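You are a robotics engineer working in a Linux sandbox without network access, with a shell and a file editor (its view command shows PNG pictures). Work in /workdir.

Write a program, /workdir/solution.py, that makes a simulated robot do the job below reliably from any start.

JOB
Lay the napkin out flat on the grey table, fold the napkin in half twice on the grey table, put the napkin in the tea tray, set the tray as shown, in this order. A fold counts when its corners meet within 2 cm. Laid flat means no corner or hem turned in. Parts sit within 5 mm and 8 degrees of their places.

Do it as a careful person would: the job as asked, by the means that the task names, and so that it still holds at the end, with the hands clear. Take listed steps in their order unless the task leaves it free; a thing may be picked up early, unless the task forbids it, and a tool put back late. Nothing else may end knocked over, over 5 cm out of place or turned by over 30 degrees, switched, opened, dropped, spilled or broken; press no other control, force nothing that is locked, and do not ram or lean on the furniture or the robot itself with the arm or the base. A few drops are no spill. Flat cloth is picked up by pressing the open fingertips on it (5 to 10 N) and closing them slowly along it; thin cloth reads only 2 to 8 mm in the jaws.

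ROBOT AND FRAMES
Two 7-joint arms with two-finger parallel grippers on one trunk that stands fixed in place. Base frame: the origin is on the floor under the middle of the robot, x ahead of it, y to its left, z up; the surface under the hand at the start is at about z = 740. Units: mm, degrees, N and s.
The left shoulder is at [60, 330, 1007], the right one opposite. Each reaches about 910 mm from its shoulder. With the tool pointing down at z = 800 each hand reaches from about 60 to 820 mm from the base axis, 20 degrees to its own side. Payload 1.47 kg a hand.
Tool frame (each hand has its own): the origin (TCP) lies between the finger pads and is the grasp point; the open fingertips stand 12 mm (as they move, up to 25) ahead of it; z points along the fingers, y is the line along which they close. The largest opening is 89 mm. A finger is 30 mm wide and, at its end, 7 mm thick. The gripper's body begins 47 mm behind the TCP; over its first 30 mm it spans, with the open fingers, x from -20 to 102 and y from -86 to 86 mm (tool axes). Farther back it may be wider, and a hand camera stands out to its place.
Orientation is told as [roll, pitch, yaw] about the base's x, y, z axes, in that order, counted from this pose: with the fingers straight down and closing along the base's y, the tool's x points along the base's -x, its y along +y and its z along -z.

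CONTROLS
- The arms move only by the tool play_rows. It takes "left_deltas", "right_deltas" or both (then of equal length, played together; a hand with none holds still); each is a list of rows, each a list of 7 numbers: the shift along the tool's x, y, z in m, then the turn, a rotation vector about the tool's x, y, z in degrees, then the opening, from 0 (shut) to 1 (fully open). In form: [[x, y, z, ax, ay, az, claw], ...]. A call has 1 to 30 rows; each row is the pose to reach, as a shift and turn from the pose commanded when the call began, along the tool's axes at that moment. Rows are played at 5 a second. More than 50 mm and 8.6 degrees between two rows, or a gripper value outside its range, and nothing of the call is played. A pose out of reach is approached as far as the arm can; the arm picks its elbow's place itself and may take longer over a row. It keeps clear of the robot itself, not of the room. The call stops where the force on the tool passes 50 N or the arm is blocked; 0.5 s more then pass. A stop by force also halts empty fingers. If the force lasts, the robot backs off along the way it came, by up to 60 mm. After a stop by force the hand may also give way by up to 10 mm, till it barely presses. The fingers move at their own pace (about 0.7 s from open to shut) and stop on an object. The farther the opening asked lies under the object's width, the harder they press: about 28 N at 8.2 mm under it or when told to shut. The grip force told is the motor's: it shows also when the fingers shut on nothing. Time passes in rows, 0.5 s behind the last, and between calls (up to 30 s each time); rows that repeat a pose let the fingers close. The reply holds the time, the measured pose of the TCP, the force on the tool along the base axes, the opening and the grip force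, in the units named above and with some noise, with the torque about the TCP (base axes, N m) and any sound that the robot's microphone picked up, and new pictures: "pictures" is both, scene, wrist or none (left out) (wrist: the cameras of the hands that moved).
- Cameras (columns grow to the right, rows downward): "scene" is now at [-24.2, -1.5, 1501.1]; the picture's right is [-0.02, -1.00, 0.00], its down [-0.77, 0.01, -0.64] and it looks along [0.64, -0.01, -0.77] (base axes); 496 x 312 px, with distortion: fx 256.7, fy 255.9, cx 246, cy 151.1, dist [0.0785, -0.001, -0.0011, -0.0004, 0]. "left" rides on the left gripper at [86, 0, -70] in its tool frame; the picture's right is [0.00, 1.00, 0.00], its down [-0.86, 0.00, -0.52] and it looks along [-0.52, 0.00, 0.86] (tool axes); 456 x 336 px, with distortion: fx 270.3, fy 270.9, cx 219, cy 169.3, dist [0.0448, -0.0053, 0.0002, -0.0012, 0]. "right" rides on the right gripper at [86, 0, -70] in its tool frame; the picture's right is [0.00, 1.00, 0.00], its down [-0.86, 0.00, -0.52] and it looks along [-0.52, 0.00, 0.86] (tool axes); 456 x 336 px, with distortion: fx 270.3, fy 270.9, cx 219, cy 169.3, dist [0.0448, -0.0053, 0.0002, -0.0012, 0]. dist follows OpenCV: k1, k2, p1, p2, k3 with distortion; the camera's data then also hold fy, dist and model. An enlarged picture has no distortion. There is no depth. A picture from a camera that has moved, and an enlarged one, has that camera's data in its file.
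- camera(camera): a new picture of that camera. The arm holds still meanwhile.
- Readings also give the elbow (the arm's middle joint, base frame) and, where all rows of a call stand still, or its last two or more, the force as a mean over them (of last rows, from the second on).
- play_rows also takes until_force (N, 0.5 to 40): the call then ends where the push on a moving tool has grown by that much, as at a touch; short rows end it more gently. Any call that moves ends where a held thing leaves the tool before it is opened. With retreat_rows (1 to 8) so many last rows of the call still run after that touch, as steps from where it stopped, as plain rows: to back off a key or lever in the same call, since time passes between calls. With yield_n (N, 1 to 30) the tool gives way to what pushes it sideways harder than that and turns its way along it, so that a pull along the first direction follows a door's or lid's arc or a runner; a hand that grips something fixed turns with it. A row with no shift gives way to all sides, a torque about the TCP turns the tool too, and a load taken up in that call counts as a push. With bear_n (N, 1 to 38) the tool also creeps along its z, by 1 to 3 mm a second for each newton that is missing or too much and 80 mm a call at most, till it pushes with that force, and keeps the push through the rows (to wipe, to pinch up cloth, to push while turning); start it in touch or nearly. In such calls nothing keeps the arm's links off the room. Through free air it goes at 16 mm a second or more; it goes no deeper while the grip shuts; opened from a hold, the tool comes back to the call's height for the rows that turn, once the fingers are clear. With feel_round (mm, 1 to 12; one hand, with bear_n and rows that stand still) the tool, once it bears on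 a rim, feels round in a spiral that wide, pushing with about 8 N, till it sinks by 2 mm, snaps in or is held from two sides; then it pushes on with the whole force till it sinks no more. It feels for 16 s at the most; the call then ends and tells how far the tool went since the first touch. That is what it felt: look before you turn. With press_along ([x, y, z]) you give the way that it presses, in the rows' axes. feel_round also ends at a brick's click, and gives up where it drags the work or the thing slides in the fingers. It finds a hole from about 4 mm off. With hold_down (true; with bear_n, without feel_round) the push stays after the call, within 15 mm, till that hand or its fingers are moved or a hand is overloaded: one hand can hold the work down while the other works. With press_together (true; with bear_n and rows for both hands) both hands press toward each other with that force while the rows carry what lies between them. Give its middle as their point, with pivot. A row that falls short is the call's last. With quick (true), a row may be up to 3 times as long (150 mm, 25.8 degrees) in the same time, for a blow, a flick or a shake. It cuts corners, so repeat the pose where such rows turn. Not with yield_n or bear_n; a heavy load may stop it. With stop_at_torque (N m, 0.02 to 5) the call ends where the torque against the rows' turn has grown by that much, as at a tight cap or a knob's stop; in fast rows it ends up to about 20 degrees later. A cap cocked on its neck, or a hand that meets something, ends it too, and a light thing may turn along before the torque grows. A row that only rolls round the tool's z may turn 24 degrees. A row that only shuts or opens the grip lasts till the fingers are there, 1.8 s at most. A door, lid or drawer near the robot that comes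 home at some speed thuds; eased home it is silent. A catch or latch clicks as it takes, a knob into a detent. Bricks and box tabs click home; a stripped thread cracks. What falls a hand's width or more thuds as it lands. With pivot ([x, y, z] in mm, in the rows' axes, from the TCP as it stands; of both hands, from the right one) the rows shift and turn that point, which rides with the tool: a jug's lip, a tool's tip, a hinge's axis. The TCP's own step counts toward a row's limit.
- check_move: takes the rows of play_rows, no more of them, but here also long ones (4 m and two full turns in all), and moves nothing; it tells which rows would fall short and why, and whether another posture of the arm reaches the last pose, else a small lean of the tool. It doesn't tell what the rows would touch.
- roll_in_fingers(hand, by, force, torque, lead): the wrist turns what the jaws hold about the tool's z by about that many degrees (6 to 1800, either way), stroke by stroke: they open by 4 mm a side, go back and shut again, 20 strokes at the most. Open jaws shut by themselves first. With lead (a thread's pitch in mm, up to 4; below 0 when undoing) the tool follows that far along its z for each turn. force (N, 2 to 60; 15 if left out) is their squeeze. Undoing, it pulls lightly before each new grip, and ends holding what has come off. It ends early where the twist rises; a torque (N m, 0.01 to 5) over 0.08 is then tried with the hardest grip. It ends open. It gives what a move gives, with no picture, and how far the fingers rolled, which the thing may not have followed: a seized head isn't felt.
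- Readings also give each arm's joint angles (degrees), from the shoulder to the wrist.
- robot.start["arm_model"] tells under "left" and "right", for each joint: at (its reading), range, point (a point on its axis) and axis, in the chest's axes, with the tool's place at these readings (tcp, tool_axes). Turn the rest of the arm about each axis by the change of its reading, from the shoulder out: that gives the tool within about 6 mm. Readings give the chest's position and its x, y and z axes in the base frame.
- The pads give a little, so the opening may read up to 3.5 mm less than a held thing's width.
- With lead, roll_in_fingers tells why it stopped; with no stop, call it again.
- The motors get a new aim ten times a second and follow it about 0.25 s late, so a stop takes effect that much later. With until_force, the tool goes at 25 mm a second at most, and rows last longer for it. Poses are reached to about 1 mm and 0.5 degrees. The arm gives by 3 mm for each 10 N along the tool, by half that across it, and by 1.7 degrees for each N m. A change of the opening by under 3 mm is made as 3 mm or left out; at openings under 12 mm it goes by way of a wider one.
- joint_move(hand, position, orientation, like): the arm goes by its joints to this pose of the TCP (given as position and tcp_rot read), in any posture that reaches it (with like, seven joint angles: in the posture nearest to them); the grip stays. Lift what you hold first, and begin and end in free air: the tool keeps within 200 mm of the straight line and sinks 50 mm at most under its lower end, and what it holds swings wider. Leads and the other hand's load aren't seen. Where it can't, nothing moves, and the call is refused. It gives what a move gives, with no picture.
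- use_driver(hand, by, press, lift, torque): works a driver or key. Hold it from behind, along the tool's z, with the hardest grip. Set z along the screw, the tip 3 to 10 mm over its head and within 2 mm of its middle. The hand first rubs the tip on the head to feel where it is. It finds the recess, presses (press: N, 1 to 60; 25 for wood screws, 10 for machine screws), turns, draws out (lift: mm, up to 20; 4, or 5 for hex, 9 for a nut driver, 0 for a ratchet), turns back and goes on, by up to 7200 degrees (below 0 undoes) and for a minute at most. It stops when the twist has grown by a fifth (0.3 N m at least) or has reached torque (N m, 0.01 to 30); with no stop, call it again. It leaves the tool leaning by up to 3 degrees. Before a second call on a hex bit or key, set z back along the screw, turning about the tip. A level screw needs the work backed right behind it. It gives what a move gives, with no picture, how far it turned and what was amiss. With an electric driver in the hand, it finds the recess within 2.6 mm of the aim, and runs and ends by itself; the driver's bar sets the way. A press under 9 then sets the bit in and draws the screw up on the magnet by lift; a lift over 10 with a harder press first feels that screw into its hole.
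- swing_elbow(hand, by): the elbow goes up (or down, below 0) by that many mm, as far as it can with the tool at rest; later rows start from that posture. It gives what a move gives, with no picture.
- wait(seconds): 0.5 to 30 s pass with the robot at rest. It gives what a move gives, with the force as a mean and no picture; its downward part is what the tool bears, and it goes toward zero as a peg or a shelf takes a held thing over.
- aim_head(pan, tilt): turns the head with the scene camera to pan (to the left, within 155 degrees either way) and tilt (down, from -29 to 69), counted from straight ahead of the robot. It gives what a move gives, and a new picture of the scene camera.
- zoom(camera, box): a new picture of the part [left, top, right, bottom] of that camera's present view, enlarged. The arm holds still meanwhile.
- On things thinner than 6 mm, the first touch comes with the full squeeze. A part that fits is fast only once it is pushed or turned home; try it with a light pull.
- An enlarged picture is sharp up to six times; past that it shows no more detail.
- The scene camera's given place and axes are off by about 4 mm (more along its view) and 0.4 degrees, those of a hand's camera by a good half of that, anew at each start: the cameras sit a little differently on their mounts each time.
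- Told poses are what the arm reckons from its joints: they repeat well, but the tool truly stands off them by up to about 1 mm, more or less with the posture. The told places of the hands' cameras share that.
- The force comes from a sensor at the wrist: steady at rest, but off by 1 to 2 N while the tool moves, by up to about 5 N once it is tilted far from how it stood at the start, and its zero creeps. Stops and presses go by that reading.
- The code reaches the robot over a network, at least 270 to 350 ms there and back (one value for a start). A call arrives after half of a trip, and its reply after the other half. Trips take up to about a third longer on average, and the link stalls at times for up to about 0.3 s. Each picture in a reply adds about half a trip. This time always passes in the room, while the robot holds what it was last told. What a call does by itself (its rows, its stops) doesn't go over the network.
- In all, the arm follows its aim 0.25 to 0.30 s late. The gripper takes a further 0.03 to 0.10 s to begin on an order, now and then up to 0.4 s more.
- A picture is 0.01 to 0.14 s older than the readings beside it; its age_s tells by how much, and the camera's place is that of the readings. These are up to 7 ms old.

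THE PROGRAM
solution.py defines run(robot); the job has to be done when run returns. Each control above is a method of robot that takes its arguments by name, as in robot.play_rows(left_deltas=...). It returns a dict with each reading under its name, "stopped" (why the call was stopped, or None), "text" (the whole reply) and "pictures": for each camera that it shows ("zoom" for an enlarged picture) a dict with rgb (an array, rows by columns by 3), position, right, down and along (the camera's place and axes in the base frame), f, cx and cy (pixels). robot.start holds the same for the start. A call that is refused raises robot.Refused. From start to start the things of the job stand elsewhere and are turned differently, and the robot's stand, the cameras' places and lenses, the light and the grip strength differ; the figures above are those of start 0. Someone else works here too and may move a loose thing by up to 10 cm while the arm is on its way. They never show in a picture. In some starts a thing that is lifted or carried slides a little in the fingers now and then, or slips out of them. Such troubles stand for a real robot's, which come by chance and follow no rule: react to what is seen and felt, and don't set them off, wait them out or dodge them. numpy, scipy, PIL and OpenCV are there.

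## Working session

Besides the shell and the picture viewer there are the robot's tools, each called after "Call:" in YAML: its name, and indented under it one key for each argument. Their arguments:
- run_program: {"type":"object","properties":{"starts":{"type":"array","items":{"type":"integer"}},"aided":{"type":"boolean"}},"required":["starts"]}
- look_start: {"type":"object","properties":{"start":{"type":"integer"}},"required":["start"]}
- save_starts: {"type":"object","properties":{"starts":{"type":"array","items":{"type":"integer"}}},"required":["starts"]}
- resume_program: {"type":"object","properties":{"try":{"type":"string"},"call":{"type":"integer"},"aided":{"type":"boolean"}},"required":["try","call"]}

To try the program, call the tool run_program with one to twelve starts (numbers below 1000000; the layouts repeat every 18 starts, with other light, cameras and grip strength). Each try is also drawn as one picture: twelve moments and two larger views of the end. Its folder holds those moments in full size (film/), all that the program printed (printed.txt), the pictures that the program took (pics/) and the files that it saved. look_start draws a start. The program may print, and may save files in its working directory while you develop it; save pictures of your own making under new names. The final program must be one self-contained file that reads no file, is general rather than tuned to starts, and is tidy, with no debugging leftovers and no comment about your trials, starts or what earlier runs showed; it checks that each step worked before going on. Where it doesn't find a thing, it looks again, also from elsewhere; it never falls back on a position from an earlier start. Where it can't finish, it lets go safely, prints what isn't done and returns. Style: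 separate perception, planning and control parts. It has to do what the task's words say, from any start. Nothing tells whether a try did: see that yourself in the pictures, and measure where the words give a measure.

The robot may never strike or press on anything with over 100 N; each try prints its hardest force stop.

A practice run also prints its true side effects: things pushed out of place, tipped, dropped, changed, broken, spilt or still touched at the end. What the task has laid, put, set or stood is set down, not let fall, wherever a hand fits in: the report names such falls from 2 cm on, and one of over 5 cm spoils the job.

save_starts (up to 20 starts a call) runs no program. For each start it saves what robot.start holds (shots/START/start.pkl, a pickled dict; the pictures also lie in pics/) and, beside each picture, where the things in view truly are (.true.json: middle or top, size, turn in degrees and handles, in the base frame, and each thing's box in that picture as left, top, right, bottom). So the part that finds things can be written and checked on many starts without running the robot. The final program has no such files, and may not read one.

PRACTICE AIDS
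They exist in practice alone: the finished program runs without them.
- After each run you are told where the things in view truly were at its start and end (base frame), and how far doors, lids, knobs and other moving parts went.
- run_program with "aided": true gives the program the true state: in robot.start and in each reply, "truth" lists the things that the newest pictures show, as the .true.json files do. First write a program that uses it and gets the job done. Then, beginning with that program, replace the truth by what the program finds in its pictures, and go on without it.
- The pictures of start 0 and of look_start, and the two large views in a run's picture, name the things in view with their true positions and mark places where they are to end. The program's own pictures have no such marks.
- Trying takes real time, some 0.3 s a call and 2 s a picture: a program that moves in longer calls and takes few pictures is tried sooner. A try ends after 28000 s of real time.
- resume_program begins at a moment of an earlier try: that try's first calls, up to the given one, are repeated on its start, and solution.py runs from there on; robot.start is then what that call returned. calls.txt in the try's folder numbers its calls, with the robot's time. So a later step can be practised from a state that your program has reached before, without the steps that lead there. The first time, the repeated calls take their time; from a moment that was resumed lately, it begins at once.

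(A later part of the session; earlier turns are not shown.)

Call:
run_program:
  starts: [243,244,245,246,247,248,249,250,251,253]
  aided: true

```text
start 243: the program ran to its end; ended at 164 s after 67 calls; force stops 0; side effects: none; picture: runs/066_start243/film.png
truly, at the start (base frame, mm): napkin middle [492.0, 276.0, 756.0], its own corners [[419.0, 277.0, 741.0], [498.0, 358.0, 748.0], [640.0, 265.0, 741.0], [499.0, 182.0, 743.0]], 33% lying open; grey table top [600.0, -185.0, 740.0], turned 90.0 degrees; tea tray top [536.0, -421.0, 745.0], turned -93.0 degrees; tea tray middle [538.0, -371.0, 749.0], turned -93.0 degrees; red saucer middle [341.0, -187.0, 756.0], turned -21.0 degrees; green tea beaker middle [342.0, -368.0, 774.0], turned -90.0 degrees; red saucer middle [342.0, -296.0, 756.0], turned -90.0 degrees; green tea beaker middle [342.0, -436.0, 774.0], turned -90.0 degrees; copper tea caddy middle [391.0, -586.0, 770.0], turned 116.0 degrees
truly, at the end (base frame, mm): napkin middle [492.0, 276.0, 756.0], its own corners [[419.0, 277.0, 741.0], [498.0, 358.0, 748.0], [640.0, 265.0, 741.0], [499.0, 182.0, 743.0]], 33% lying open; grey table top [600.0, -185.0, 740.0], turned 90.0 degrees; tea tray middle [538.0, -371.0, 749.0], turned -93.0 degrees; red saucer middle [472.0, -260.0, 752.0], turned -117.0 degrees; green tea beaker middle [484.0, -358.0, 769.0], turned -11.0 degrees; red saucer middle [616.0, -266.0, 752.0], turned -150.0 degrees; green tea beaker middle [397.0, -295.0, 771.0], turned -51.0 degrees; copper tea caddy middle [391.0, -586.0, 770.0], turned 116.0 degrees; cup board middle [344.0, -361.0, 744.0], turned -90.0 degrees; tea tray leaflet middle [795.0, -124.0, 873.0], turned -89.0 degrees

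start 244: the program ran to its end; ended at 124 s after 58 calls; force stops 0; side effects: none; picture: runs/066_start244/film.png
truly, at the start (base frame, mm): napkin middle [531.0, 195.0, 758.0], its own corners [[509.0, 224.0, 741.0], [587.0, 261.0, 759.0], [638.0, 106.0, 741.0], [457.0, 156.0, 742.0]], 34% lying open; grey table top [650.0, -235.0, 740.0], turned 90.0 degrees; tea tray top [604.0, -490.0, 745.0], turned -90.0 degrees; tea tray middle [604.0, -440.0, 749.0], turned -90.0 degrees; red saucer middle [407.0, -214.0, 752.0], turned 100.0 degrees; green tea beaker middle [392.0, -418.0, 774.0], turned -90.0 degrees; red saucer middle [392.0, -346.0, 756.0], turned -90.0 degrees; green tea beaker middle [415.0, -486.0, 774.0], turned -94.0 degrees; copper tea caddy middle [430.0, -632.0, 770.0], turned -152.0 degrees; cup board middle [392.0, -410.0, 744.0], turned -90.0 degrees; tea tray leaflet middle [849.0, -96.0, 873.0], turned -90.0 degrees
truly, at the end (base frame, mm): napkin middle [531.0, 195.0, 758.0], its own corners [[509.0, 224.0, 741.0], [587.0, 261.0, 759.0], [638.0, 106.0, 741.0], [457.0, 156.0, 742.0]], 34% lying open; grey table top [650.0, -235.0, 740.0], turned 90.0 degrees; tea tray top [605.0, -488.0, 745.0], turned -91.0 degrees; tea tray middle [605.0, -438.0, 749.0], turned -91.0 degrees; red saucer middle [532.0, -329.0, 752.0], turned 35.0 degrees; green tea beaker middle [467.0, -396.0, 765.0], turned -90.0 degrees; red saucer middle [680.0, -330.0, 752.0], turned 2.0 degrees; green tea beaker middle [391.0, -416.0, 774.0], turned -92.0 degrees; copper tea caddy middle [430.0, -632.0, 770.0], turned -152.0 degrees; cup board middle [389.0, -410.0, 744.0], turned -89.0 degrees
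EXC

start 245: the program ran to its end; ended at 144 s after 67 calls; force stops 0; side effects: none; picture: runs/066_start245/film.png
truly, at the start (base frame, mm): napkin middle [588.0, 320.0, 757.0], its own corners [[526.0, 352.0, 740.0], [611.0, 405.0, 748.0], [722.0, 299.0, 741.0], [541.0, 239.0, 743.0]], 35% lying open; grey table top [700.0, -135.0, 740.0], turned 90.0 degrees; tea tray top [644.0, -408.0, 745.0], turned -95.0 degrees; tea tray middle [649.0, -359.0, 749.0], turned -95.0 degrees; red saucer middle [524.0, -80.0, 747.0], turned 177.0 degrees; green tea beaker middle [442.0, -318.0, 774.0], turned -90.0 degrees; red saucer middle [442.0, -246.0, 756.0], turned -90.0 degrees; green tea beaker middle [442.0, -386.0, 774.0], turned -90.0 degrees; copper tea caddy middle [442.0, -454.0, 779.0], turned -90.0 degrees; cup board middle [442.0, -310.0, 744.0], turned -90.0 degrees
truly, at the end (base frame, mm): napkin middle [588.0, 320.0, 757.0], its own corners [[526.0, 352.0, 740.0], [611.0, 405.0, 748.0], [722.0, 299.0, 741.0], [541.0, 239.0, 743.0]], 35% lying open; grey table top [700.0, -135.0, 740.0], turned 90.0 degrees; tea tray middle [649.0, -359.0, 749.0], turned -95.0 degrees; red saucer middle [730.0, -258.0, 752.0], turned 143.0 degrees; green tea beaker middle [581.0, -337.0, 769.0], turned 3.0 degrees; red saucer middle [586.0, -245.0, 752.0], turned -158.0 degrees; green tea beaker middle [501.0, -254.0, 765.0], turned -18.0 degrees; copper tea caddy middle [442.0, -454.0, 779.0], turned -90.0 degrees; cup board middle [442.0, -310.0, 744.0], turned -90.0 degrees

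start 246: the program ran to its end; ended at 140 s after 67 calls; force stops 0; side effects: none; picture: runs/066_start246/film.png
truly, at the start (base frame, mm): napkin middle [532.0, 286.0, 757.0], its own corners [[462.0, 284.0, 740.0], [543.0, 385.0, 763.0], [670.0, 322.0, 741.0], [496.0, 222.0, 741.0]], 34% lying open; grey table top [700.0, -135.0, 740.0], turned 90.0 degrees; tea tray top [653.0, -389.0, 745.0], turned -87.0 degrees; tea tray middle [651.0, -339.0, 749.0], turned -87.0 degrees; red saucer middle [459.0, -116.0, 752.0], turned 26.0 degrees; green tea beaker middle [442.0, -318.0, 774.0], turned -90.0 degrees; red saucer middle [442.0, -246.0, 756.0], turned -90.0 degrees; green tea beaker middle [461.0, -404.0, 774.0], turned 64.0 degrees; copper tea caddy middle [471.0, -537.0, 762.0], turned -178.0 degrees; cup board middle [442.0, -310.0, 744.0], turned -90.0 degrees
truly, at the end (base frame, mm): napkin middle [532.0, 286.0, 757.0], its own corners [[462.0, 284.0, 740.0], [543.0, 385.0, 763.0], [670.0, 322.0, 741.0], [496.0, 222.0, 741.0]], 34% lying open; grey table top [700.0, -135.0, 740.0], turned 90.0 degrees; tea tray top [653.0, -389.0, 745.0], turned -87.0 degrees; tea tray middle [651.0, -339.0, 749.0], turned -87.0 degrees; red saucer middle [571.0, -233.0, 752.0], turned -34.0 degrees; green tea beaker middle [604.0, -266.0, 774.0], turned -82.0 degrees; red saucer middle [720.0, -227.0, 752.0], turned -150.0 degrees; green tea beaker middle [532.0, -143.0, 764.0], turned 54.0 degrees; copper tea caddy middle [471.0, -537.0, 762.0], turned -178.0 degrees; cup board middle [439.0, -310.0, 744.0], turned -89.0 degrees; tea tray leaflet middle [911.0, -5.0, 873.0], turned -88.0 degrees

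start 247: the program ran to its end; ended at 32 s after 13 calls; force stops 0; side effects: none; picture: runs/066_start247/film.png
truly, at the start (base frame, mm): napkin middle [653.0, 408.0, 758.0], its own corners [[547.0, 418.0, 741.0], [652.0, 494.0, 745.0], [792.0, 414.0, 741.0], [610.0, 330.0, 741.0]], 35% lying open; grey table top [750.0, -35.0, 740.0], turned 90.0 degrees; tea tray top [678.0, -306.0, 745.0], turned -97.0 degrees; tea tray middle [684.0, -256.0, 749.0], turned -97.0 degrees; red saucer middle [492.0, -70.0, 756.0], turned -90.0 degrees; green tea beaker middle [492.0, -218.0, 774.0], turned -90.0 degrees; red saucer middle [492.0, -146.0, 756.0], turned -90.0 degrees; green tea beaker middle [499.0, -433.0, 765.0], turned -7.0 degrees; copper tea caddy middle [501.0, -327.0, 779.0], turned 18.0 degrees; cup board middle [492.0, -210.0, 744.0], turned -90.0 degrees
truly, at the end (base frame, mm): napkin middle [653.0, 408.0, 758.0], its own corners [[547.0, 418.0, 741.0], [652.0, 494.0, 745.0], [792.0, 414.0, 741.0], [610.0, 330.0, 741.0]], 35% lying open; grey table top [750.0, -35.0, 740.0], turned 90.0 degrees; tea tray top [678.0, -306.0, 745.0], turned -97.0 degrees; tea tray middle [684.0, -256.0, 749.0], turned -97.0 degrees; red saucer middle [492.0, -70.0, 756.0], turned -90.0 degrees; green tea beaker middle [492.0, -218.0, 774.0], turned -90.0 degrees; red saucer middle [710.0, -134.0, 756.0], turned -156.0 degrees; green tea beaker middle [499.0, -433.0, 765.0], turned -7.0 degrees; cup board middle [492.0, -210.0, 744.0], turned -90.0 degrees; tea tray leaflet middle [967.0, 109.0, 873.0], turned -93.0 degrees
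EXC

start 248: the program ran to its end; ended at 151 s after 67 calls; force stops 0; side effects: none; picture: runs/066_start248/film.png
truly, at the start (base frame, mm): napkin middle [464.0, 275.0, 757.0], its own corners [[435.0, 300.0, 741.0], [527.0, 342.0, 748.0], [579.0, 199.0, 741.0], [416.0, 203.0, 741.0]], 36% lying open; grey table top [650.0, -185.0, 740.0], turned 90.0 degrees; tea tray top [601.0, -446.0, 745.0], turned -92.0 degrees; tea tray middle [603.0, -396.0, 749.0], turned -92.0 degrees; red saucer middle [402.0, -94.0, 747.0], turned -62.0 degrees; green tea beaker middle [392.0, -368.0, 774.0], turned -90.0 degrees; red saucer middle [392.0, -296.0, 756.0], turned -90.0 degrees; green tea beaker middle [392.0, -436.0, 774.0], turned -90.0 degrees; copper tea caddy middle [393.0, -591.0, 770.0], turned 34.0 degrees; cup board middle [392.0, -360.0, 744.0], turned -90.0 degrees; tea tray leaflet middle [855.0, -71.0, 873.0], turned -93.0 degrees
truly, at the end (base frame, mm): napkin middle [464.0, 275.0, 757.0], its own corners [[435.0, 300.0, 741.0], [527.0, 342.0, 748.0], [579.0, 199.0, 741.0], [416.0, 203.0, 741.0]], 36% lying open; grey table top [650.0, -185.0, 740.0], turned 90.0 degrees; tea tray top [601.0, -446.0, 745.0], turned -92.0 degrees; tea tray middle [603.0, -396.0, 749.0], turned -92.0 degrees; red saucer middle [532.0, -285.0, 752.0], turned -101.0 degrees; green tea beaker middle [570.0, -315.0, 771.0], turned -63.0 degrees; green tea beaker middle [469.0, -193.0, 764.0], turned -96.0 degrees; copper tea caddy middle [393.0, -591.0, 770.0], turned 34.0 degrees; cup board middle [392.0, -360.0, 744.0], turned -90.0 degrees; tea tray leaflet middle [855.0, -71.0, 873.0], turned -93.0 degrees

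start 249: the program ran to its end; ended at 32 s after 13 calls; force stops 0; side effects: none; picture: runs/066_start249/film.png
truly, at the start (base frame, mm): napkin middle [566.0, 354.0, 758.0], its own corners [[534.0, 374.0, 741.0], [585.0, 439.0, 748.0], [691.0, 336.0, 741.0], [519.0, 277.0, 741.0]], 33% lying open; grey table top [650.0, -85.0, 740.0], turned 90.0 degrees; tea tray top [598.0, -349.0, 745.0], turned -88.0 degrees; tea tray middle [596.0, -299.0, 749.0], turned -88.0 degrees; red saucer middle [406.0, -66.0, 752.0], turned 90.0 degrees; green tea beaker middle [408.0, -279.0, 774.0], turned -156.0 degrees; red saucer middle [396.0, -193.0, 756.0], turned -91.0 degrees; green tea beaker middle [416.0, -488.0, 765.0], turned 171.0 degrees; copper tea caddy middle [408.0, -416.0, 779.0], turned 85.0 degrees; cup board middle [395.0, -257.0, 744.0], turned -91.0 degrees
truly, at the end (base frame, mm): napkin middle [566.0, 354.0, 758.0], its own corners [[534.0, 374.0, 741.0], [585.0, 439.0, 748.0], [691.0, 336.0, 741.0], [519.0, 277.0, 741.0]], 33% lying open; grey table top [650.0, -85.0, 740.0], turned 90.0 degrees; tea tray top [598.0, -349.0, 745.0], turned -88.0 degrees; tea tray middle [596.0, -299.0, 749.0], turned -88.0 degrees; red saucer middle [406.0, -66.0, 752.0], turned 90.0 degrees; green tea beaker middle [408.0, -279.0, 774.0], turned -156.0 degrees; red saucer middle [624.0, -186.0, 756.0], turned -96.0 degrees; green tea beaker middle [416.0, -488.0, 765.0], turned 171.0 degrees; copper tea caddy middle [408.0, -416.0, 779.0], turned 85.0 degrees; tea tray leaflet middle [853.0, -17.0, 873.0], turned -94.0 degrees; cup board middle [395.0, -257.0, 744.0], turned -91.0 degrees
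EXC

start 250: the program ran to its end; ended at 27 s after 12 calls; force stops 0; side effects: none; picture: runs/066_start250/film.png
truly, at the start (base frame, mm): napkin middle [506.0, 260.0, 761.0], its own corners [[473.0, 281.0, 744.0], [554.0, 330.0, 760.0], [616.0, 214.0, 742.0], [450.0, 187.0, 741.0]], 30% lying open; grey table top [650.0, -185.0, 740.0], turned 90.0 degrees; tea tray top [605.0, -416.0, 745.0], turned -86.0 degrees; tea tray middle [601.0, -366.0, 749.0], turned -86.0 degrees; red saucer middle [462.0, -110.0, 747.0], turned 64.0 degrees; green tea beaker middle [392.0, -368.0, 774.0], turned -90.0 degrees; red saucer middle [392.0, -296.0, 756.0], turned -90.0 degrees; green tea beaker middle [392.0, -436.0, 774.0], turned -90.0 degrees; copper tea caddy middle [418.0, -591.0, 762.0], turned -7.0 degrees; cup board middle [392.0, -360.0, 744.0], turned -90.0 degrees
truly, at the end (base frame, mm): napkin middle [506.0, 260.0, 761.0], its own corners [[473.0, 281.0, 744.0], [554.0, 330.0, 760.0], [616.0, 214.0, 742.0], [450.0, 187.0, 741.0]], 30% lying open; tea tray top [605.0, -416.0, 745.0], turned -86.0 degrees; tea tray middle [601.0, -366.0, 749.0], turned -86.0 degrees; red saucer middle [530.0, -161.0, 747.0], turned 61.0 degrees; green tea beaker middle [392.0, -368.0, 774.0], turned -90.0 degrees; red saucer middle [392.0, -296.0, 756.0], turned -90.0 degrees; green tea beaker middle [392.0, -436.0, 774.0], turned -90.0 degrees; copper tea caddy middle [418.0, -591.0, 762.0], turned -7.0 degrees; cup board middle [392.0, -360.0, 744.0], turned -90.0 degrees; tea tray leaflet middle [848.0, -85.0, 873.0], turned -88.0 degrees
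EXC

start 251: the program ran to its end; ended at 116 s after 50 calls; force stops 0; side effects: tt tray is still touched; picture: runs/066_start251/film.png
truly, at the start (base frame, mm): napkin middle [499.0, 337.0, 754.0], its own corners [[441.0, 355.0, 741.0], [552.0, 410.0, 742.0], [627.0, 275.0, 741.0], [452.0, 267.0, 749.0]], 38% lying open; grey table top [600.0, -135.0, 740.0], turned 90.0 degrees; tea tray top [562.0, -386.0, 745.0], turned -89.0 degrees; tea tray middle [562.0, -336.0, 749.0], turned -89.0 degrees; red saucer middle [348.0, -123.0, 753.0], turned -103.0 degrees; green tea beaker middle [342.0, -318.0, 774.0], turned -90.0 degrees; red saucer middle [342.0, -246.0, 756.0], turned -90.0 degrees; green tea beaker middle [342.0, -386.0, 774.0], turned -90.0 degrees; copper tea caddy middle [367.0, -539.0, 762.0], turned 5.0 degrees; cup board middle [342.0, -310.0, 744.0], turned -90.0 degrees
truly, at the end (base frame, mm): napkin middle [499.0, 337.0, 754.0], its own corners [[441.0, 355.0, 741.0], [552.0, 410.0, 742.0], [627.0, 275.0, 741.0], [452.0, 267.0, 749.0]], 38% lying open; grey table top [600.0, -135.0, 740.0], turned 90.0 degrees; tea tray top [562.0, -386.0, 745.0], turned -89.0 degrees; tea tray middle [562.0, -336.0, 749.0], turned -89.0 degrees; red saucer middle [482.0, -226.0, 754.0], turned -180.0 degrees; green tea beaker middle [341.0, -318.0, 774.0], turned -90.0 degrees; red saucer middle [634.0, -226.0, 752.0], turned -169.0 degrees; green tea beaker middle [342.0, -386.0, 774.0], turned -90.0 degrees; copper tea caddy middle [367.0, -539.0, 762.0], turned 5.0 degrees; cup board middle [341.0, -310.0, 744.0], turned -90.0 degrees; tea tray leaflet middle [813.0, -79.0, 873.0], turned -86.0 degrees
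EXC

start 253: the program ran to its end; ended at 30 s after 13 calls; force stops 0; side effects: none; picture: runs/066_start253/film.png
truly, at the start (base frame, mm): napkin middle [562.0, 254.0, 758.0], its own corners [[488.0, 256.0, 741.0], [553.0, 337.0, 747.0], [694.0, 296.0, 741.0], [535.0, 155.0, 741.0]], 33% lying open; grey table top [700.0, -185.0, 740.0], turned 90.0 degrees; tea tray top [642.0, -423.0, 745.0], turned -92.0 degrees; tea tray middle [644.0, -373.0, 749.0], turned -92.0 degrees; red saucer middle [444.0, -207.0, 756.0], turned -89.0 degrees; green tea beaker middle [446.0, -354.0, 774.0], turned -89.0 degrees; red saucer middle [445.0, -282.0, 756.0], turned -89.0 degrees; green tea beaker middle [447.0, -422.0, 774.0], turned -89.0 degrees; copper tea caddy middle [456.0, -545.0, 774.0], turned 178.0 degrees
truly, at the end (base frame, mm): napkin middle [562.0, 254.0, 758.0], its own corners [[488.0, 256.0, 741.0], [553.0, 337.0, 747.0], [694.0, 296.0, 741.0], [535.0, 155.0, 741.0]], 33% lying open; grey table top [700.0, -185.0, 740.0], turned 90.0 degrees; tea tray top [642.0, -423.0, 745.0], turned -92.0 degrees; tea tray middle [644.0, -373.0, 749.0], turned -92.0 degrees; red saucer middle [444.0, -206.0, 756.0], turned -89.0 degrees; green tea beaker middle [446.0, -354.0, 774.0], turned -89.0 degrees; red saucer middle [733.0, -267.0, 758.0], turned -64.0 degrees; green tea beaker middle [447.0, -422.0, 774.0], turned -89.0 degrees; copper tea caddy middle [456.0, -545.0, 774.0], turned 178.0 degrees; tea tray leaflet middle [892.0, -109.0, 873.0], turned -87.0 degrees; cup board middle [446.0, -346.0, 744.0], turned -89.0 degrees
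EXC
```

```bash
cd /workdir; wc -l src/*.py; ls runs | tail -30; cat dev/final.sh dev/mk.sh; cat src/00_head.py src/10_geometry.py src/20_pictures.py
```

```text
   41 src/00_head.py
  128 src/10_geometry.py
  130 src/20_pictures.py
  190 src/22_napkin.py
  188 src/24_tea_set.py
  130 src/30_planning.py
   36 src/32_tea_plan.py
  146 src/40_control.py
  332 src/50_napkin_steps.py
  192 src/52_tray_steps.py
   39 src/60_job.py
 1552 total
063_start221
063_start222
063_start223
063_start224
063_start225
063_start226
063_start227
064_start228
064_start229
064_start230
064_start231
064_start232
064_start233
064_start234
064_start235
064_start236
064_start238
064_start240
064_start242
065_start234
066_start243
066_start244
066_start245
066_start246
066_start247
066_start248
066_start249
066_start250
066_start251
066_start253
#!/bin/bash
cd /workdir; cat src/*.py | python3 -c "import sys; sys.stdout.write(sys.stdin.read().rstrip()+'\n')" > solution.py; python3 -m py_compile solution.py; wc -l solution.py; awk 'length>120{print NR": "$0}' solution.py; date
#!/bin/bash
cd /workdir; cat src/*.py dev/hooks.py dev/e1.py > solution.py; python3 -m py_compile solution.py; date
"""Lay a napkin flat, fold it twice, put it in the tea tray and set the tray.

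Parts: geometry, perception, planning, control, and the steps of the job.
Lengths are in mm, angles in degrees, places in the robot's base frame.
"""
from collections import namedtuple
from contextlib import suppress
from functools import partial

import cv2
import numpy as np
from scipy import ndimage, optimize
from scipy.spatial.transform import Rotation

HANDS = ("left", "right")
SIDE = {"left": 1, "right": -1}
SHOULDER = {"left": np.array([60.0, 330.0, 1007.0]), "right": np.array([60.0, -330.0, 1007.0])}
LEFT_HAND_RANGE = (850.0, -77.0)            # the farthest ahead and to the right that it can press on the table
HAND_CAMERA = np.array([86.0, 0.0, -70.0])  # in the tool's frame
CAMERA_SLANT = 31.0                         # between the hand camera's view and the fingers
FINGER_DEPTH = 97.0                         # how far ahead of that camera the fingers are
FULL_OPEN = 88.8
TABLE = 740.0                               # height of the table's top
NAPKIN = 294.0                              # side of the napkin
STRIPE = 6.0                                # width of its white stripes, one of which lies along a hem
STRIPE_PITCH = NAPKIN / 10
CORNERS = np.array([(1, 1), (-1, 1), (-1, -1), (1, -1)])
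TRAY_SIZE = (230.0, 320.0)
TRAY_FLOOR = 5.0                            # over the table
TRAY_RIM = 18.0
BED_SIZE = (218.0, 208.0)                   # of the tray's compartment for the napkin


class Failed(Exception):
    """A step of the job could not be done."""


class Slipped(Failed):
    """What a hand held has left it."""


# ----------------------------------------------------------------------------
# Geometry
#
# A pose is an array [x, y, z, heading, lean_x, lean_y, opening]. The heading is the
# side on which the hand's camera sits, the lean is the way the fingers point away
# from straight down. Poses of this form can be blended linearly.
# ----------------------------------------------------------------------------

def unit(degrees):
    return np.array([np.cos(np.radians(degrees)), np.sin(np.radians(degrees))])


def azimuth(v):
    return float(np.degrees(np.arctan2(v[1], v[0])))


def wrap(degrees, around=0.0):
    return (degrees - around + 180.0) % 360.0 - 180.0 + around


def distance(a, b):
    return float(np.linalg.norm(np.asarray(a, float) - b))


def leaning(lean):
    return Rotation.from_rotvec([lean[1], -lean[0], 0.0], degrees=True)


def tool_axes(heading, lean):
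    """The tool's x, y and z as the columns of a matrix."""
    turn = leaning(lean) * Rotation.from_euler("z", heading, degrees=True)
    return turn.as_matrix() @ np.diag([1.0, -1.0, -1.0])


def axes_of(pose):
    return tool_axes(pose[3], pose[4:6])


def heading_and_lean(axes):
    along = axes[:, 2]
    lean = np.degrees(np.arctan2(np.hypot(*along[:2]), -along[2])) * unit(azimuth(along))
    return azimuth(leaning(lean).inv().apply(axes[:, 0])), lean


def finger_length(opening):
    """How far the fingertips stand ahead of the TCP: the fingers swing on links."""
    return np.sqrt(62.0 ** 2 - ((opening - 13.0) / 2) ** 2) - 36.8


def tcp_at(point, heading, lean=(0, 0), opening=0.0):
    return np.array([*point, heading, *lean, opening], float)


def pinch_at(point, heading, lean=(0, 0), opening=0.0):
    """The pose in which the fingertips, once shut, meet at the point."""
    return tcp_at(point - tool_axes(heading, lean)[:, 2] * finger_length(0.0), heading, lean, opening)


def tips_at(point, heading, lean=(0, 0), opening=0.0):
    """The pose with the fingertips on either side of the point, their lowest edge at its height."""
    axes = tool_axes(heading, lean)
    tcp = point - axes[:, 2] * finger_length(opening)
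    tcp[2] += 13.0 * abs(axes[2, 0]) + (opening / 2 + 5.0) * abs(axes[2, 1])
    return tcp_at(tcp, heading, lean, opening)


def lower_finger_at(point, heading, lean, opening):
    """The pose of a leaning tool with the inner edge of its lower fingertip at the point."""
    axes = tool_axes(heading, lean)
    upward = axes[:, 1] * np.sign(axes[2, 1])
    return tcp_at(point + upward * opening / 2 - axes[:, 2] * finger_length(opening), heading, lean, opening)


def camera_at(point, heading):
    """The pose in which the hand's camera is at the point and looks straight down."""
    lean = CAMERA_SLANT * unit(heading)
    return tcp_at(point - tool_axes(heading, lean) @ HAND_CAMERA, heading, lean, FULL_OPEN)


def over_table(xy, height):
    return np.array([xy[0], xy[1], TABLE + height])


def shifted(pose, by):
    return pose + np.r_[by, 0, 0, 0, 0]


def opened(pose, opening):
    return np.r_[pose[:6], opening]


def lean_to_reach(hand, point, spare=15.0):
    """The least lean, away from the shoulder, with which the fingertips reach the point."""
    out = point[:2] - SHOULDER[hand][:2]
    for degrees in range(61):
        cos, sin = unit(degrees)
        wrist = (np.hypot(*out) - 76 * cos - 272 * sin, point[2] + 272 * cos - 76 * sin - SHOULDER[hand][2])
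        if np.hypot(*wrist) < 648.0 - spare:
            break
    return degrees * unit(azimuth(out))


def arm_span(hand, pose):
    """How far the wrist is from the shoulder: the arm works well between 250 and 620."""
    along = axes_of(pose)[:, 2]
    wrist = pose[:3] - 247 * along - SHOULDER[hand]
    aside = np.linalg.norm(np.cross(wrist, along))
    return float(np.hypot(wrist @ along, aside - 76))


def hand_balls(pose):
    """Centres and radii of balls that wrap the fingers, the gripper, its camera and the wrist."""
    half = pose[6] / 2
    balls = [(92, 0, -78, 26), (62, 0, -110, 16), (-55, 0, -150, 25), (0, 0, -170, 48), (0, 0, -220, 52),
             (0, 0, -265, 55)]
    for side in (-1, 1):
        balls += [(0, side * (half + 4), 8, 18), (0, side * (half + 22), -40, 26), (0, side * 28, -80, 42),
                  (0, side * 28, -125, 42)]
    balls = np.array(balls, float)
    return pose[:3] + balls[:, :3] @ axes_of(pose).T, balls[:, 3]


def gap_between(pose, other):
    (centres, radii), (other_centres, other_radii) = hand_balls(pose), hand_balls(other)
    spans = np.linalg.norm(centres[:, None] - other_centres[None], axis=2)
    return float((spans - radii[:, None] - other_radii[None]).min())


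# ----------------------------------------------------------------------------
# Perception: pictures and the table
# ----------------------------------------------------------------------------

def project(picture, points):
    """Pixel places of points given in the base frame."""
    rays = np.asarray(points, float) - picture["position"]
    depth = np.maximum(rays @ picture["along"], 1e-3)
    x, y = rays @ picture["right"] / depth, rays @ picture["down"] / depth
    k1, k2, p1, p2, k3 = picture.get("dist", (0,) * 5)
    r2 = np.minimum(x * x + y * y, 4.0)
    gain = 1 + r2 * (k1 + r2 * (k2 + r2 * k3))
    x, y = (x * gain + 2 * p1 * x * y + p2 * (r2 + 2 * x * x), y * gain + p1 * (r2 + 2 * y * y) + 2 * p2 * x * y)
    return np.stack([picture["cx"] + picture["f"] * x, picture["cy"] + picture.get("fy", picture["f"]) * y], -1)


def sample(image, pixels):
    """The image's values at any array of pixel places."""
    coordinates = [pixels[..., 1], pixels[..., 0]]
    if image.ndim == 2:
        return ndimage.map_coordinates(image, coordinates, output=float, order=1, mode="nearest")
    return np.stack([sample(image[..., k], pixels) for k in range(image.shape[2])], -1)


def tones(rgb):
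    """Logarithms of brightness, red over green and green over blue: shade shifts only the first."""
    red, green, blue = np.moveaxis(np.log(np.asarray(rgb, np.float32) + 4), -1, 0)
    return np.stack([green, red - green, green - blue], -1)


def disc(radius):
    return cv2.getStructuringElement(cv2.MORPH_ELLIPSE, (2 * int(radius) + 1,) * 2)


def grown(mask, by):
    """The mask grown, or shrunk for a negative number, by so many pixels."""
    return (cv2.dilate if by > 0 else cv2.erode)(mask.astype(np.uint8), disc(abs(by))) > 0


def blobs(mask, least_area=1):
    """The mask's connected pieces, the largest first."""
    count, labels, stats, _ = cv2.connectedComponentsWithStats(mask.astype(np.uint8))
    areas = stats[:, cv2.CC_STAT_AREA]
    return [labels == k for k in sorted(range(1, count), key=lambda k: -areas[k]) if areas[k] >= least_area]


def fit_line(along, across, tolerance):
    """Offset and slope of the line through most of the points, and the share of them on it."""
    slopes = np.linspace(-0.12, 0.12, 49)
    misses = [np.median(abs(across - s * along - np.median(across - s * along))) for s in slopes]
    slope = slopes[int(np.argmin(misses))]
    offset = np.median(across - slope * along)
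    for _ in range(3):
        near = abs(across - offset - slope * along) < tolerance
        if near.sum() > 5:
            slope, offset = np.polyfit(along[near], across[near], 1)
    return offset, slope, near.mean()


class TopView:
    """A picture redrawn as if from straight above: columns run along x, rows along y."""

    def __init__(self, picture, centre, half, scale=1.0, height=TABLE, fingers=False):
        self.picture, self.scale, self.height = picture, scale, height
        self.origin = np.asarray(centre[:2], float) - half
        steps = np.arange(0, 2 * half, scale)
        self.x, self.y = np.meshgrid(self.origin[0] + steps, self.origin[1] + steps)
        pixels = project(picture, np.stack([self.x, self.y, np.full_like(self.x, height)], -1)).astype(np.float32)
        column, row = pixels[..., 0], pixels[..., 1]
        rows, columns = picture["rgb"].shape[:2]
        self.seen = (column > 1) & (column < columns - 2) & (row > 1) & (row < rows - 2)
        self.rgb = cv2.remap(picture["rgb"], column, row, cv2.INTER_CUBIC, borderMode=cv2.BORDER_REPLICATE)
        self.tones = tones(cv2.GaussianBlur(self.rgb.astype(np.float32), (0, 0), 0.8))
        if fingers:
            beside = (row > 0.6 * rows) & (abs(column - picture["cx"]) > 0.16 * columns)
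            black = (self.tones[..., 0] < np.median(self.tones[..., 0][self.seen]) - 0.6) & (self.tones[..., 1] < 0.25)
            self.seen &= ~grown(beside & black, 5 / scale)

    def place(self, pixels):
        return self.origin + np.asarray(pixels, float) * self.scale

    def pixel(self, places):
        return (np.asarray(places, float) - self.origin) / self.scale

    def at(self, image, places):
        return sample(image, self.pixel(places))

    def places(self, mask):
        return np.stack([self.x[mask], self.y[mask]], 1)


class Edge(namedtuple("Edge", "offset slope")):
    """An edge of the table: x as a function of y for the near one, y of x for the left one."""

    def __call__(self, along):
        return self.offset + self.slope * along


def find_edge(view, inside, hidden, side):
    """The first long straight step in colour, going from a point on the table to its near or left side."""
    arrange = (lambda a: a[:, ::-1]) if side == "near" else (lambda a: np.swapaxes(a, 0, 1))
    outward, along = (view.x, view.y) if side == "near" else (view.y, view.x)
    start = inside[0 if side == "near" else 1]
    outward, along = arrange(outward)[0], arrange(along)[:, 0]
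    colours = ndimage.gaussian_filter(arrange(view.tones) * [1.0, 2.0, 2.0], (2, 0, 0))
    step = np.linalg.norm(ndimage.gaussian_filter1d(colours, 1.5, axis=1, order=1), axis=2) / view.scale
    usable = arrange(grown(view.seen, -4) & ~grown(hidden, 14 / view.scale))
    strong = ndimage.maximum_filter1d(step > 0.035, 5, axis=1) & usable
    first = int(np.argmin(abs(outward - start)))
    rows = np.arange(len(along))
    best = []
    for slope in np.linspace(-0.1, 0.1, 21):
        columns = np.arange(len(outward))[None] + np.round(slope * (rows - rows.mean())).astype(int)[:, None]
        columns = np.clip(columns, 0, len(outward) - 1)
        hits = strong[rows[:, None], columns].sum(0) * view.scale
        room = usable[rows[:, None], columns].sum(0) * view.scale
        best += [(k, hits[k], columns[:, k]) for k in np.flatnonzero((hits > 120) & (hits > 0.55 * room)) if k > first]
    if not best:
        return None
    nearest = min(k for k, _, _ in best)
    line = max((c for c in best if c[0] < nearest + 16 / view.scale), key=lambda c: c[1])[2]
    points = []
    for row in np.flatnonzero(strong[rows, line]):
        window = np.arange(max(line[row] - 5, 0), min(line[row] + 6, len(outward)))
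        weights = np.maximum(step[row, window] - 0.6 * step[row, window].max(), 0)
        points.append((along[row], np.average(outward[window], weights=weights + 1e-9)))
    offset, slope, _ = fit_line(*np.transpose(points), 1.5)
    return Edge(offset, slope)
```

```bash
cd /workdir; cat src/24_tea_set.py src/32_tea_plan.py
```

```text
# ----------------------------------------------------------------------------
# Perception: the tea set
#
# Colours are taken relative to the table's grey, which removes the camera's cast.
# ----------------------------------------------------------------------------

def ramp(values, low, high):
    return np.clip((values - low) / (high - low), 0, 1).astype(np.float32)


def redness(colours):
    return ramp(colours[..., 1] - colours[..., 2], 0.3, 0.7)


def is_copper(colours):
    return (colours[..., 1] > 0.36) & (colours[..., 2] > 0.31) & (colours[..., 1] - colours[..., 2] < 0.3)


def red_edges(colours, scale):
    return ramp(np.hypot(*np.gradient(cv2.GaussianBlur(redness(colours), (0, 0), 1.0 / scale), scale)), 0, 0.22)


def green_lines(colours, scale):
    warmth = cv2.GaussianBlur(colours[..., 1].astype(np.float32), (0, 0), 1.0 / scale)
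    dip = cv2.morphologyEx(warmth, cv2.MORPH_BLACKHAT, disc(7 / scale))
    return ramp(dip, 0.012, 0.04 if scale > 0.7 else 0.08) * (warmth < 0.07)


def brass_lines(colours, scale):
    return ramp(cv2.morphologyEx(colours[..., 0].astype(np.float32), cv2.MORPH_TOPHAT, disc(4 / scale)), 0.08, 0.3)


# A round thing and the circle by which it is found: that circle's usual height over the table,
# the filter that brings it out, and how much of it has to show.
Kind = namedtuple("Kind", "name radius height level lines least")
SAUCER = Kind("saucer", 28.8, 13.5, 17.0, red_edges, 0.33)
BEAKER = Kind("beaker", 23.3, 50.0, 57.0, green_lines, 0.58)
CADDY = Kind("caddy", 22.0, 60.0, 65.0, None, None)
WIDE_RING = Kind("wide ring", 32.4, 2.0, TRAY_FLOOR + 2, brass_lines, 0.36)
SMALL_RING = Kind("small ring", 25.4, 2.0, TRAY_FLOOR + 2, brass_lines, 0.36)


class Part(namedtuple("Part", "centre axis", defaults=[(0.0, 0.0, 1.0)])):
    @property
    def place(self):
        return self.centre[:2]

    @property
    def tilt(self):
        return float(np.degrees(np.arccos(np.clip(self.axis[2], -1, 1))))


def table_grey(picture, near):
    """The table's colour in a picture that shows more bare table than anything else."""
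    view = TopView(picture, picture["position"], 350, 3.0, fingers=True)
    return np.median(view.tones[view.seen & (view.x > near + 5)], axis=0)


def find_circles(picture, grey, kind, around, reach):
    """The centres of the things of that kind within reach of a place, the nearest first."""
    scale = 0.4 if reach < 80 else 1.0
    view = TopView(picture, around, reach + kind.radius + 5, scale, TABLE + kind.level, fingers=reach > 80)
    half = int((kind.radius + 4) / scale)
    steps = np.arange(-half, half + 1) * scale
    kernel = np.exp(-0.5 * (np.hypot(*np.meshgrid(steps, steps)) - kind.radius) ** 2)
    match = cv2.filter2D(kind.lines(view.tones - grey, scale) * view.seen, -1, kernel / kernel.sum())
    match[np.hypot(view.x - around[0], view.y - around[1]) > reach] = 0
    centres = []
    while match.max() > kind.least:
        top = match >= 0.97 * match.max()
        best = view.place(np.unravel_index(match.argmax(), match.shape)[::-1])
        away = np.hypot(view.x - best[0], view.y - best[1])
        centres.append(view.places(top & (away < 3)).mean(0))
        match[away < 1.6 * kind.radius] = 0
    return sorted(centres, key=lambda centre: distance(centre, around))


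def find_copper(picture, grey, near):
    """The middle of the largest copper thing on the table, in a list of one or none."""
    view = TopView(picture, picture["position"], 450, 1.5, TABLE + 35, fingers=True)
    mask = is_copper(view.tones - grey) & view.seen & (view.x > near + 25)
    return [view.places(piece).mean(0) for piece in blobs(grown(grown(mask, -2), 3), 150)[:1]]


class Tray(namedtuple("Tray", "centre row")):
    """The tray's middle, and the direction of the row of rings: the rings lie to the left of it."""

    def place(self, along, leftward):
        return self.centre + along * unit(self.row) + leftward * unit(self.row + 90)

    def ring(self, k):
        return self.place(74.0 * k, 107.0)

    @property
    def bed(self):
        """The middle of the napkin's compartment."""
        return self.place(0, -50.0)

    def beds(self, places):
        """Whether all the places lie within that compartment."""
        inside = abs((places - self.bed) @ np.transpose([unit(self.row), unit(self.row + 90)]))
        return (inside < np.array(BED_SIZE) / 2).all()


def outline_contrast(picture, colours, points, gap):
    """How clearly a warm thing ends along the outline of the points, from 0 to 1."""
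    hull = cv2.convexHull(project(picture, points).astype(np.float32))[:, 0]
    sides = np.roll(hull, -1, 0) - hull
    lengths = np.linalg.norm(sides, axis=1)
    outward = sides[:, ::-1] * [1, -1] / lengths[:, None]
    pixels = hull + np.multiply.outer(np.linspace(0.05, 0.95, 10), sides)
    step = sample(colours, pixels - gap * outward) - sample(colours, pixels + gap * outward)
    return np.average(np.tanh(3 * (step[..., 1] + step[..., 2]) + abs(step[..., 0])).mean(0), weights=lengths)


def fit_outline(pictures, shape, guesses):
    """The pose at which the points shape(pose) outline a warm thing resting on the table or the board. Or None."""
    def misfit(pose, images, gap):
        points = shape(pose)
        afloat = max(abs(points[:, 2].min() - TABLE - 4) - 6, 0)
        return 0.01 * afloat - np.mean([outline_contrast(*pair, points, gap) for pair in zip(pictures, images)])

    for gap, keep in ((8.0, 3), (4.0, 2), (1.5, 1)):
        images = [cv2.GaussianBlur(tones(picture["rgb"]), (0, 0), gap / 2) for picture in pictures]
        steps = np.eye(len(guesses[0]) + 1)[:, 1:] * 1.5 * gap
        fits = sorted((optimize.minimize(misfit, guess, (images, gap), "Nelder-Mead",
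                                         options=dict(initial_simplex=guess + steps, xatol=gap / 15, fatol=1))
                       for guess in guesses), key=lambda fit: fit.fun)[:keep]
        guesses = [fit.x for fit in fits]
    return guesses[0] if fits[0].fun < -0.45 else None


def find_tray(picture, grey, near):
    """The tray in a picture that shows most of it, or None."""
    def shape(pose):
        corners = [Tray(pose[:2], pose[2]).place(*corner) for corner in np.array(TRAY_SIZE) / 2 * CORNERS]
        return np.array([over_table(corner, height) for corner in corners for height in (8, 17)])

    view = TopView(picture, picture["position"], 450, 1.5, TABLE + 15, fingers=True)
    colours = view.tones - grey
    wood = (colours[..., 1] > 0.22) & (colours[..., 1] < 0.42) & (colours[..., 0] < -0.25) & (view.x > near + 10)
    pieces = blobs(grown(grown(wood & view.seen, -2), 4), 6000)
    if not pieces:
        return None
    centre, _, angle = cv2.minAreaRect(view.places(pieces[0]).astype(np.float32))
    pose = fit_outline([picture], shape, [np.r_[centre, angle + turn] for turn in (0, 90)])
    if pose is None:
        return None
    trays = [Tray(pose[:2], (pose[2] + 90) % 180 + turn) for turn in (-90, 90)]
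    return max(trays, key=lambda tray: sum(len(find_circles(picture, grey, kind, tray.ring(k), 12))
                                           for k, kind in ((-1, WIDE_RING), (0, SMALL_RING), (1, WIDE_RING))))


def ground_heights(picture, grey, places):
    """How high the bare table, the pale board or the dark tray stands at each place."""
    colours = sample(tones(picture["rgb"]), project(picture, np.insert(places, 2, TABLE + 9, axis=-1))) - grey
    return 9.0 * (colours[..., 1] > 0.1) + 9.0 * (colours[..., 1] > 0.25)


def cylinder_points(centre, axis, heights, angles, towards=(1.0, 0.1, 0.01)):
    """Points on the caddy's wall; the angles count round its axis from the given direction."""
    side = np.cross(axis, towards)
    side /= np.linalg.norm(side)
    rim = CADDY.radius * unit(np.asarray(angles)).T @ [np.cross(side, axis), side]
    return centre + np.multiply.outer(heights, axis)[:, None] + rim


def find_caddy(pictures, around):
    """The caddy as a Part, its axis pointing to the lid, from pictures taken at different places. Or None."""
    def shape(pose):
        axis = leaning(pose[3:]).apply([0, 0, 1])
        return cylinder_points(pose[:3], axis, [-29.3, 29.3], np.arange(0, 360, 15.0)).reshape(-1, 3)

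    leans = [(0, 0)] + [80 * unit(turn) for turn in (0, 45, 90, 135)]
    pose = fit_outline(pictures, shape, [np.r_[over_table(around, 32), lean] for lean in leans])
    if pose is None:
        return None
    centre, axis = pose[:3], leaning(pose[3:]).apply([0, 0, 1])
    if abs(axis[2]) > 0.7:
        return Part(centre, axis * np.sign(axis[2]))
    return Part(centre, max((axis, -axis), key=lambda way: sum(groove_depth(p, centre, way) for p in pictures)))


def groove_depth(picture, centre, axis):
    """How dark a line runs round the caddy where the lid's edge would be if the axis pointed to the lid."""
    wall = cylinder_points(centre, axis, np.arange(6, 24, 0.5), np.arange(-45, 46, 3.0), picture["position"] - centre)
    light = sample(tones(picture["rgb"])[..., 0], project(picture, wall)).mean(1)
    return (np.minimum(light[:-10], light[10:]) - light[5:-5]).max()
# ----------------------------------------------------------------------------
# Planning: the tea set
# ----------------------------------------------------------------------------

def strain(pose):
    """By how much a pose of the right hand lies outside the arm's easy range."""
    return max(abs(arm_span("right", pose) - 435) - 165, 0)


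def headings_at(place):
    """The headings that the right hand can take at a place, the most natural first."""
    return azimuth(place - SHOULDER["right"][:2]) + np.array(sorted(range(-130, 131, 10), key=abs))


def view_from_above(place, height=250.0):
    poses = [camera_at(over_table(place, height), heading) for heading in headings_at(place)]
    return min(poses, key=strain)


def holding(kind, place, height, heading, lean):
    """The hand round an upright part, its fingertips at that height and leaning forward by lean."""
    tips = over_table(place + 12 * np.tan(np.radians(lean)) * unit(heading), height)
    return tips_at(tips, heading, lean * unit(heading), 2 * kind.radius)


def grasp_heading(kind, place, lean, others, ground):
    """The heading that keeps the fingers off the other parts, with even ground under both."""
    def cost(heading):
        ahead, across = unit(heading), unit(heading + 90)
        reach = np.multiply.outer(np.linspace(-1, 1, 15) * (kind.radius + 36), across)
        crowding = sum(max(58 - np.linalg.norm(place + reach - other, axis=1).min(), 0) for other in others)
        tips = [place + side * (kind.radius + 11) * across + np.outer([-14, 0, 14], ahead) for side in (-1, 1)]
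        under = ground(np.array(tips)).max(1) * (kind is SAUCER)
        return crowding + np.ptp(under) + 0.3 * under.max() + strain(holding(kind, place, 10, heading, lean))

    return min(headings_at(place), key=cost)
```

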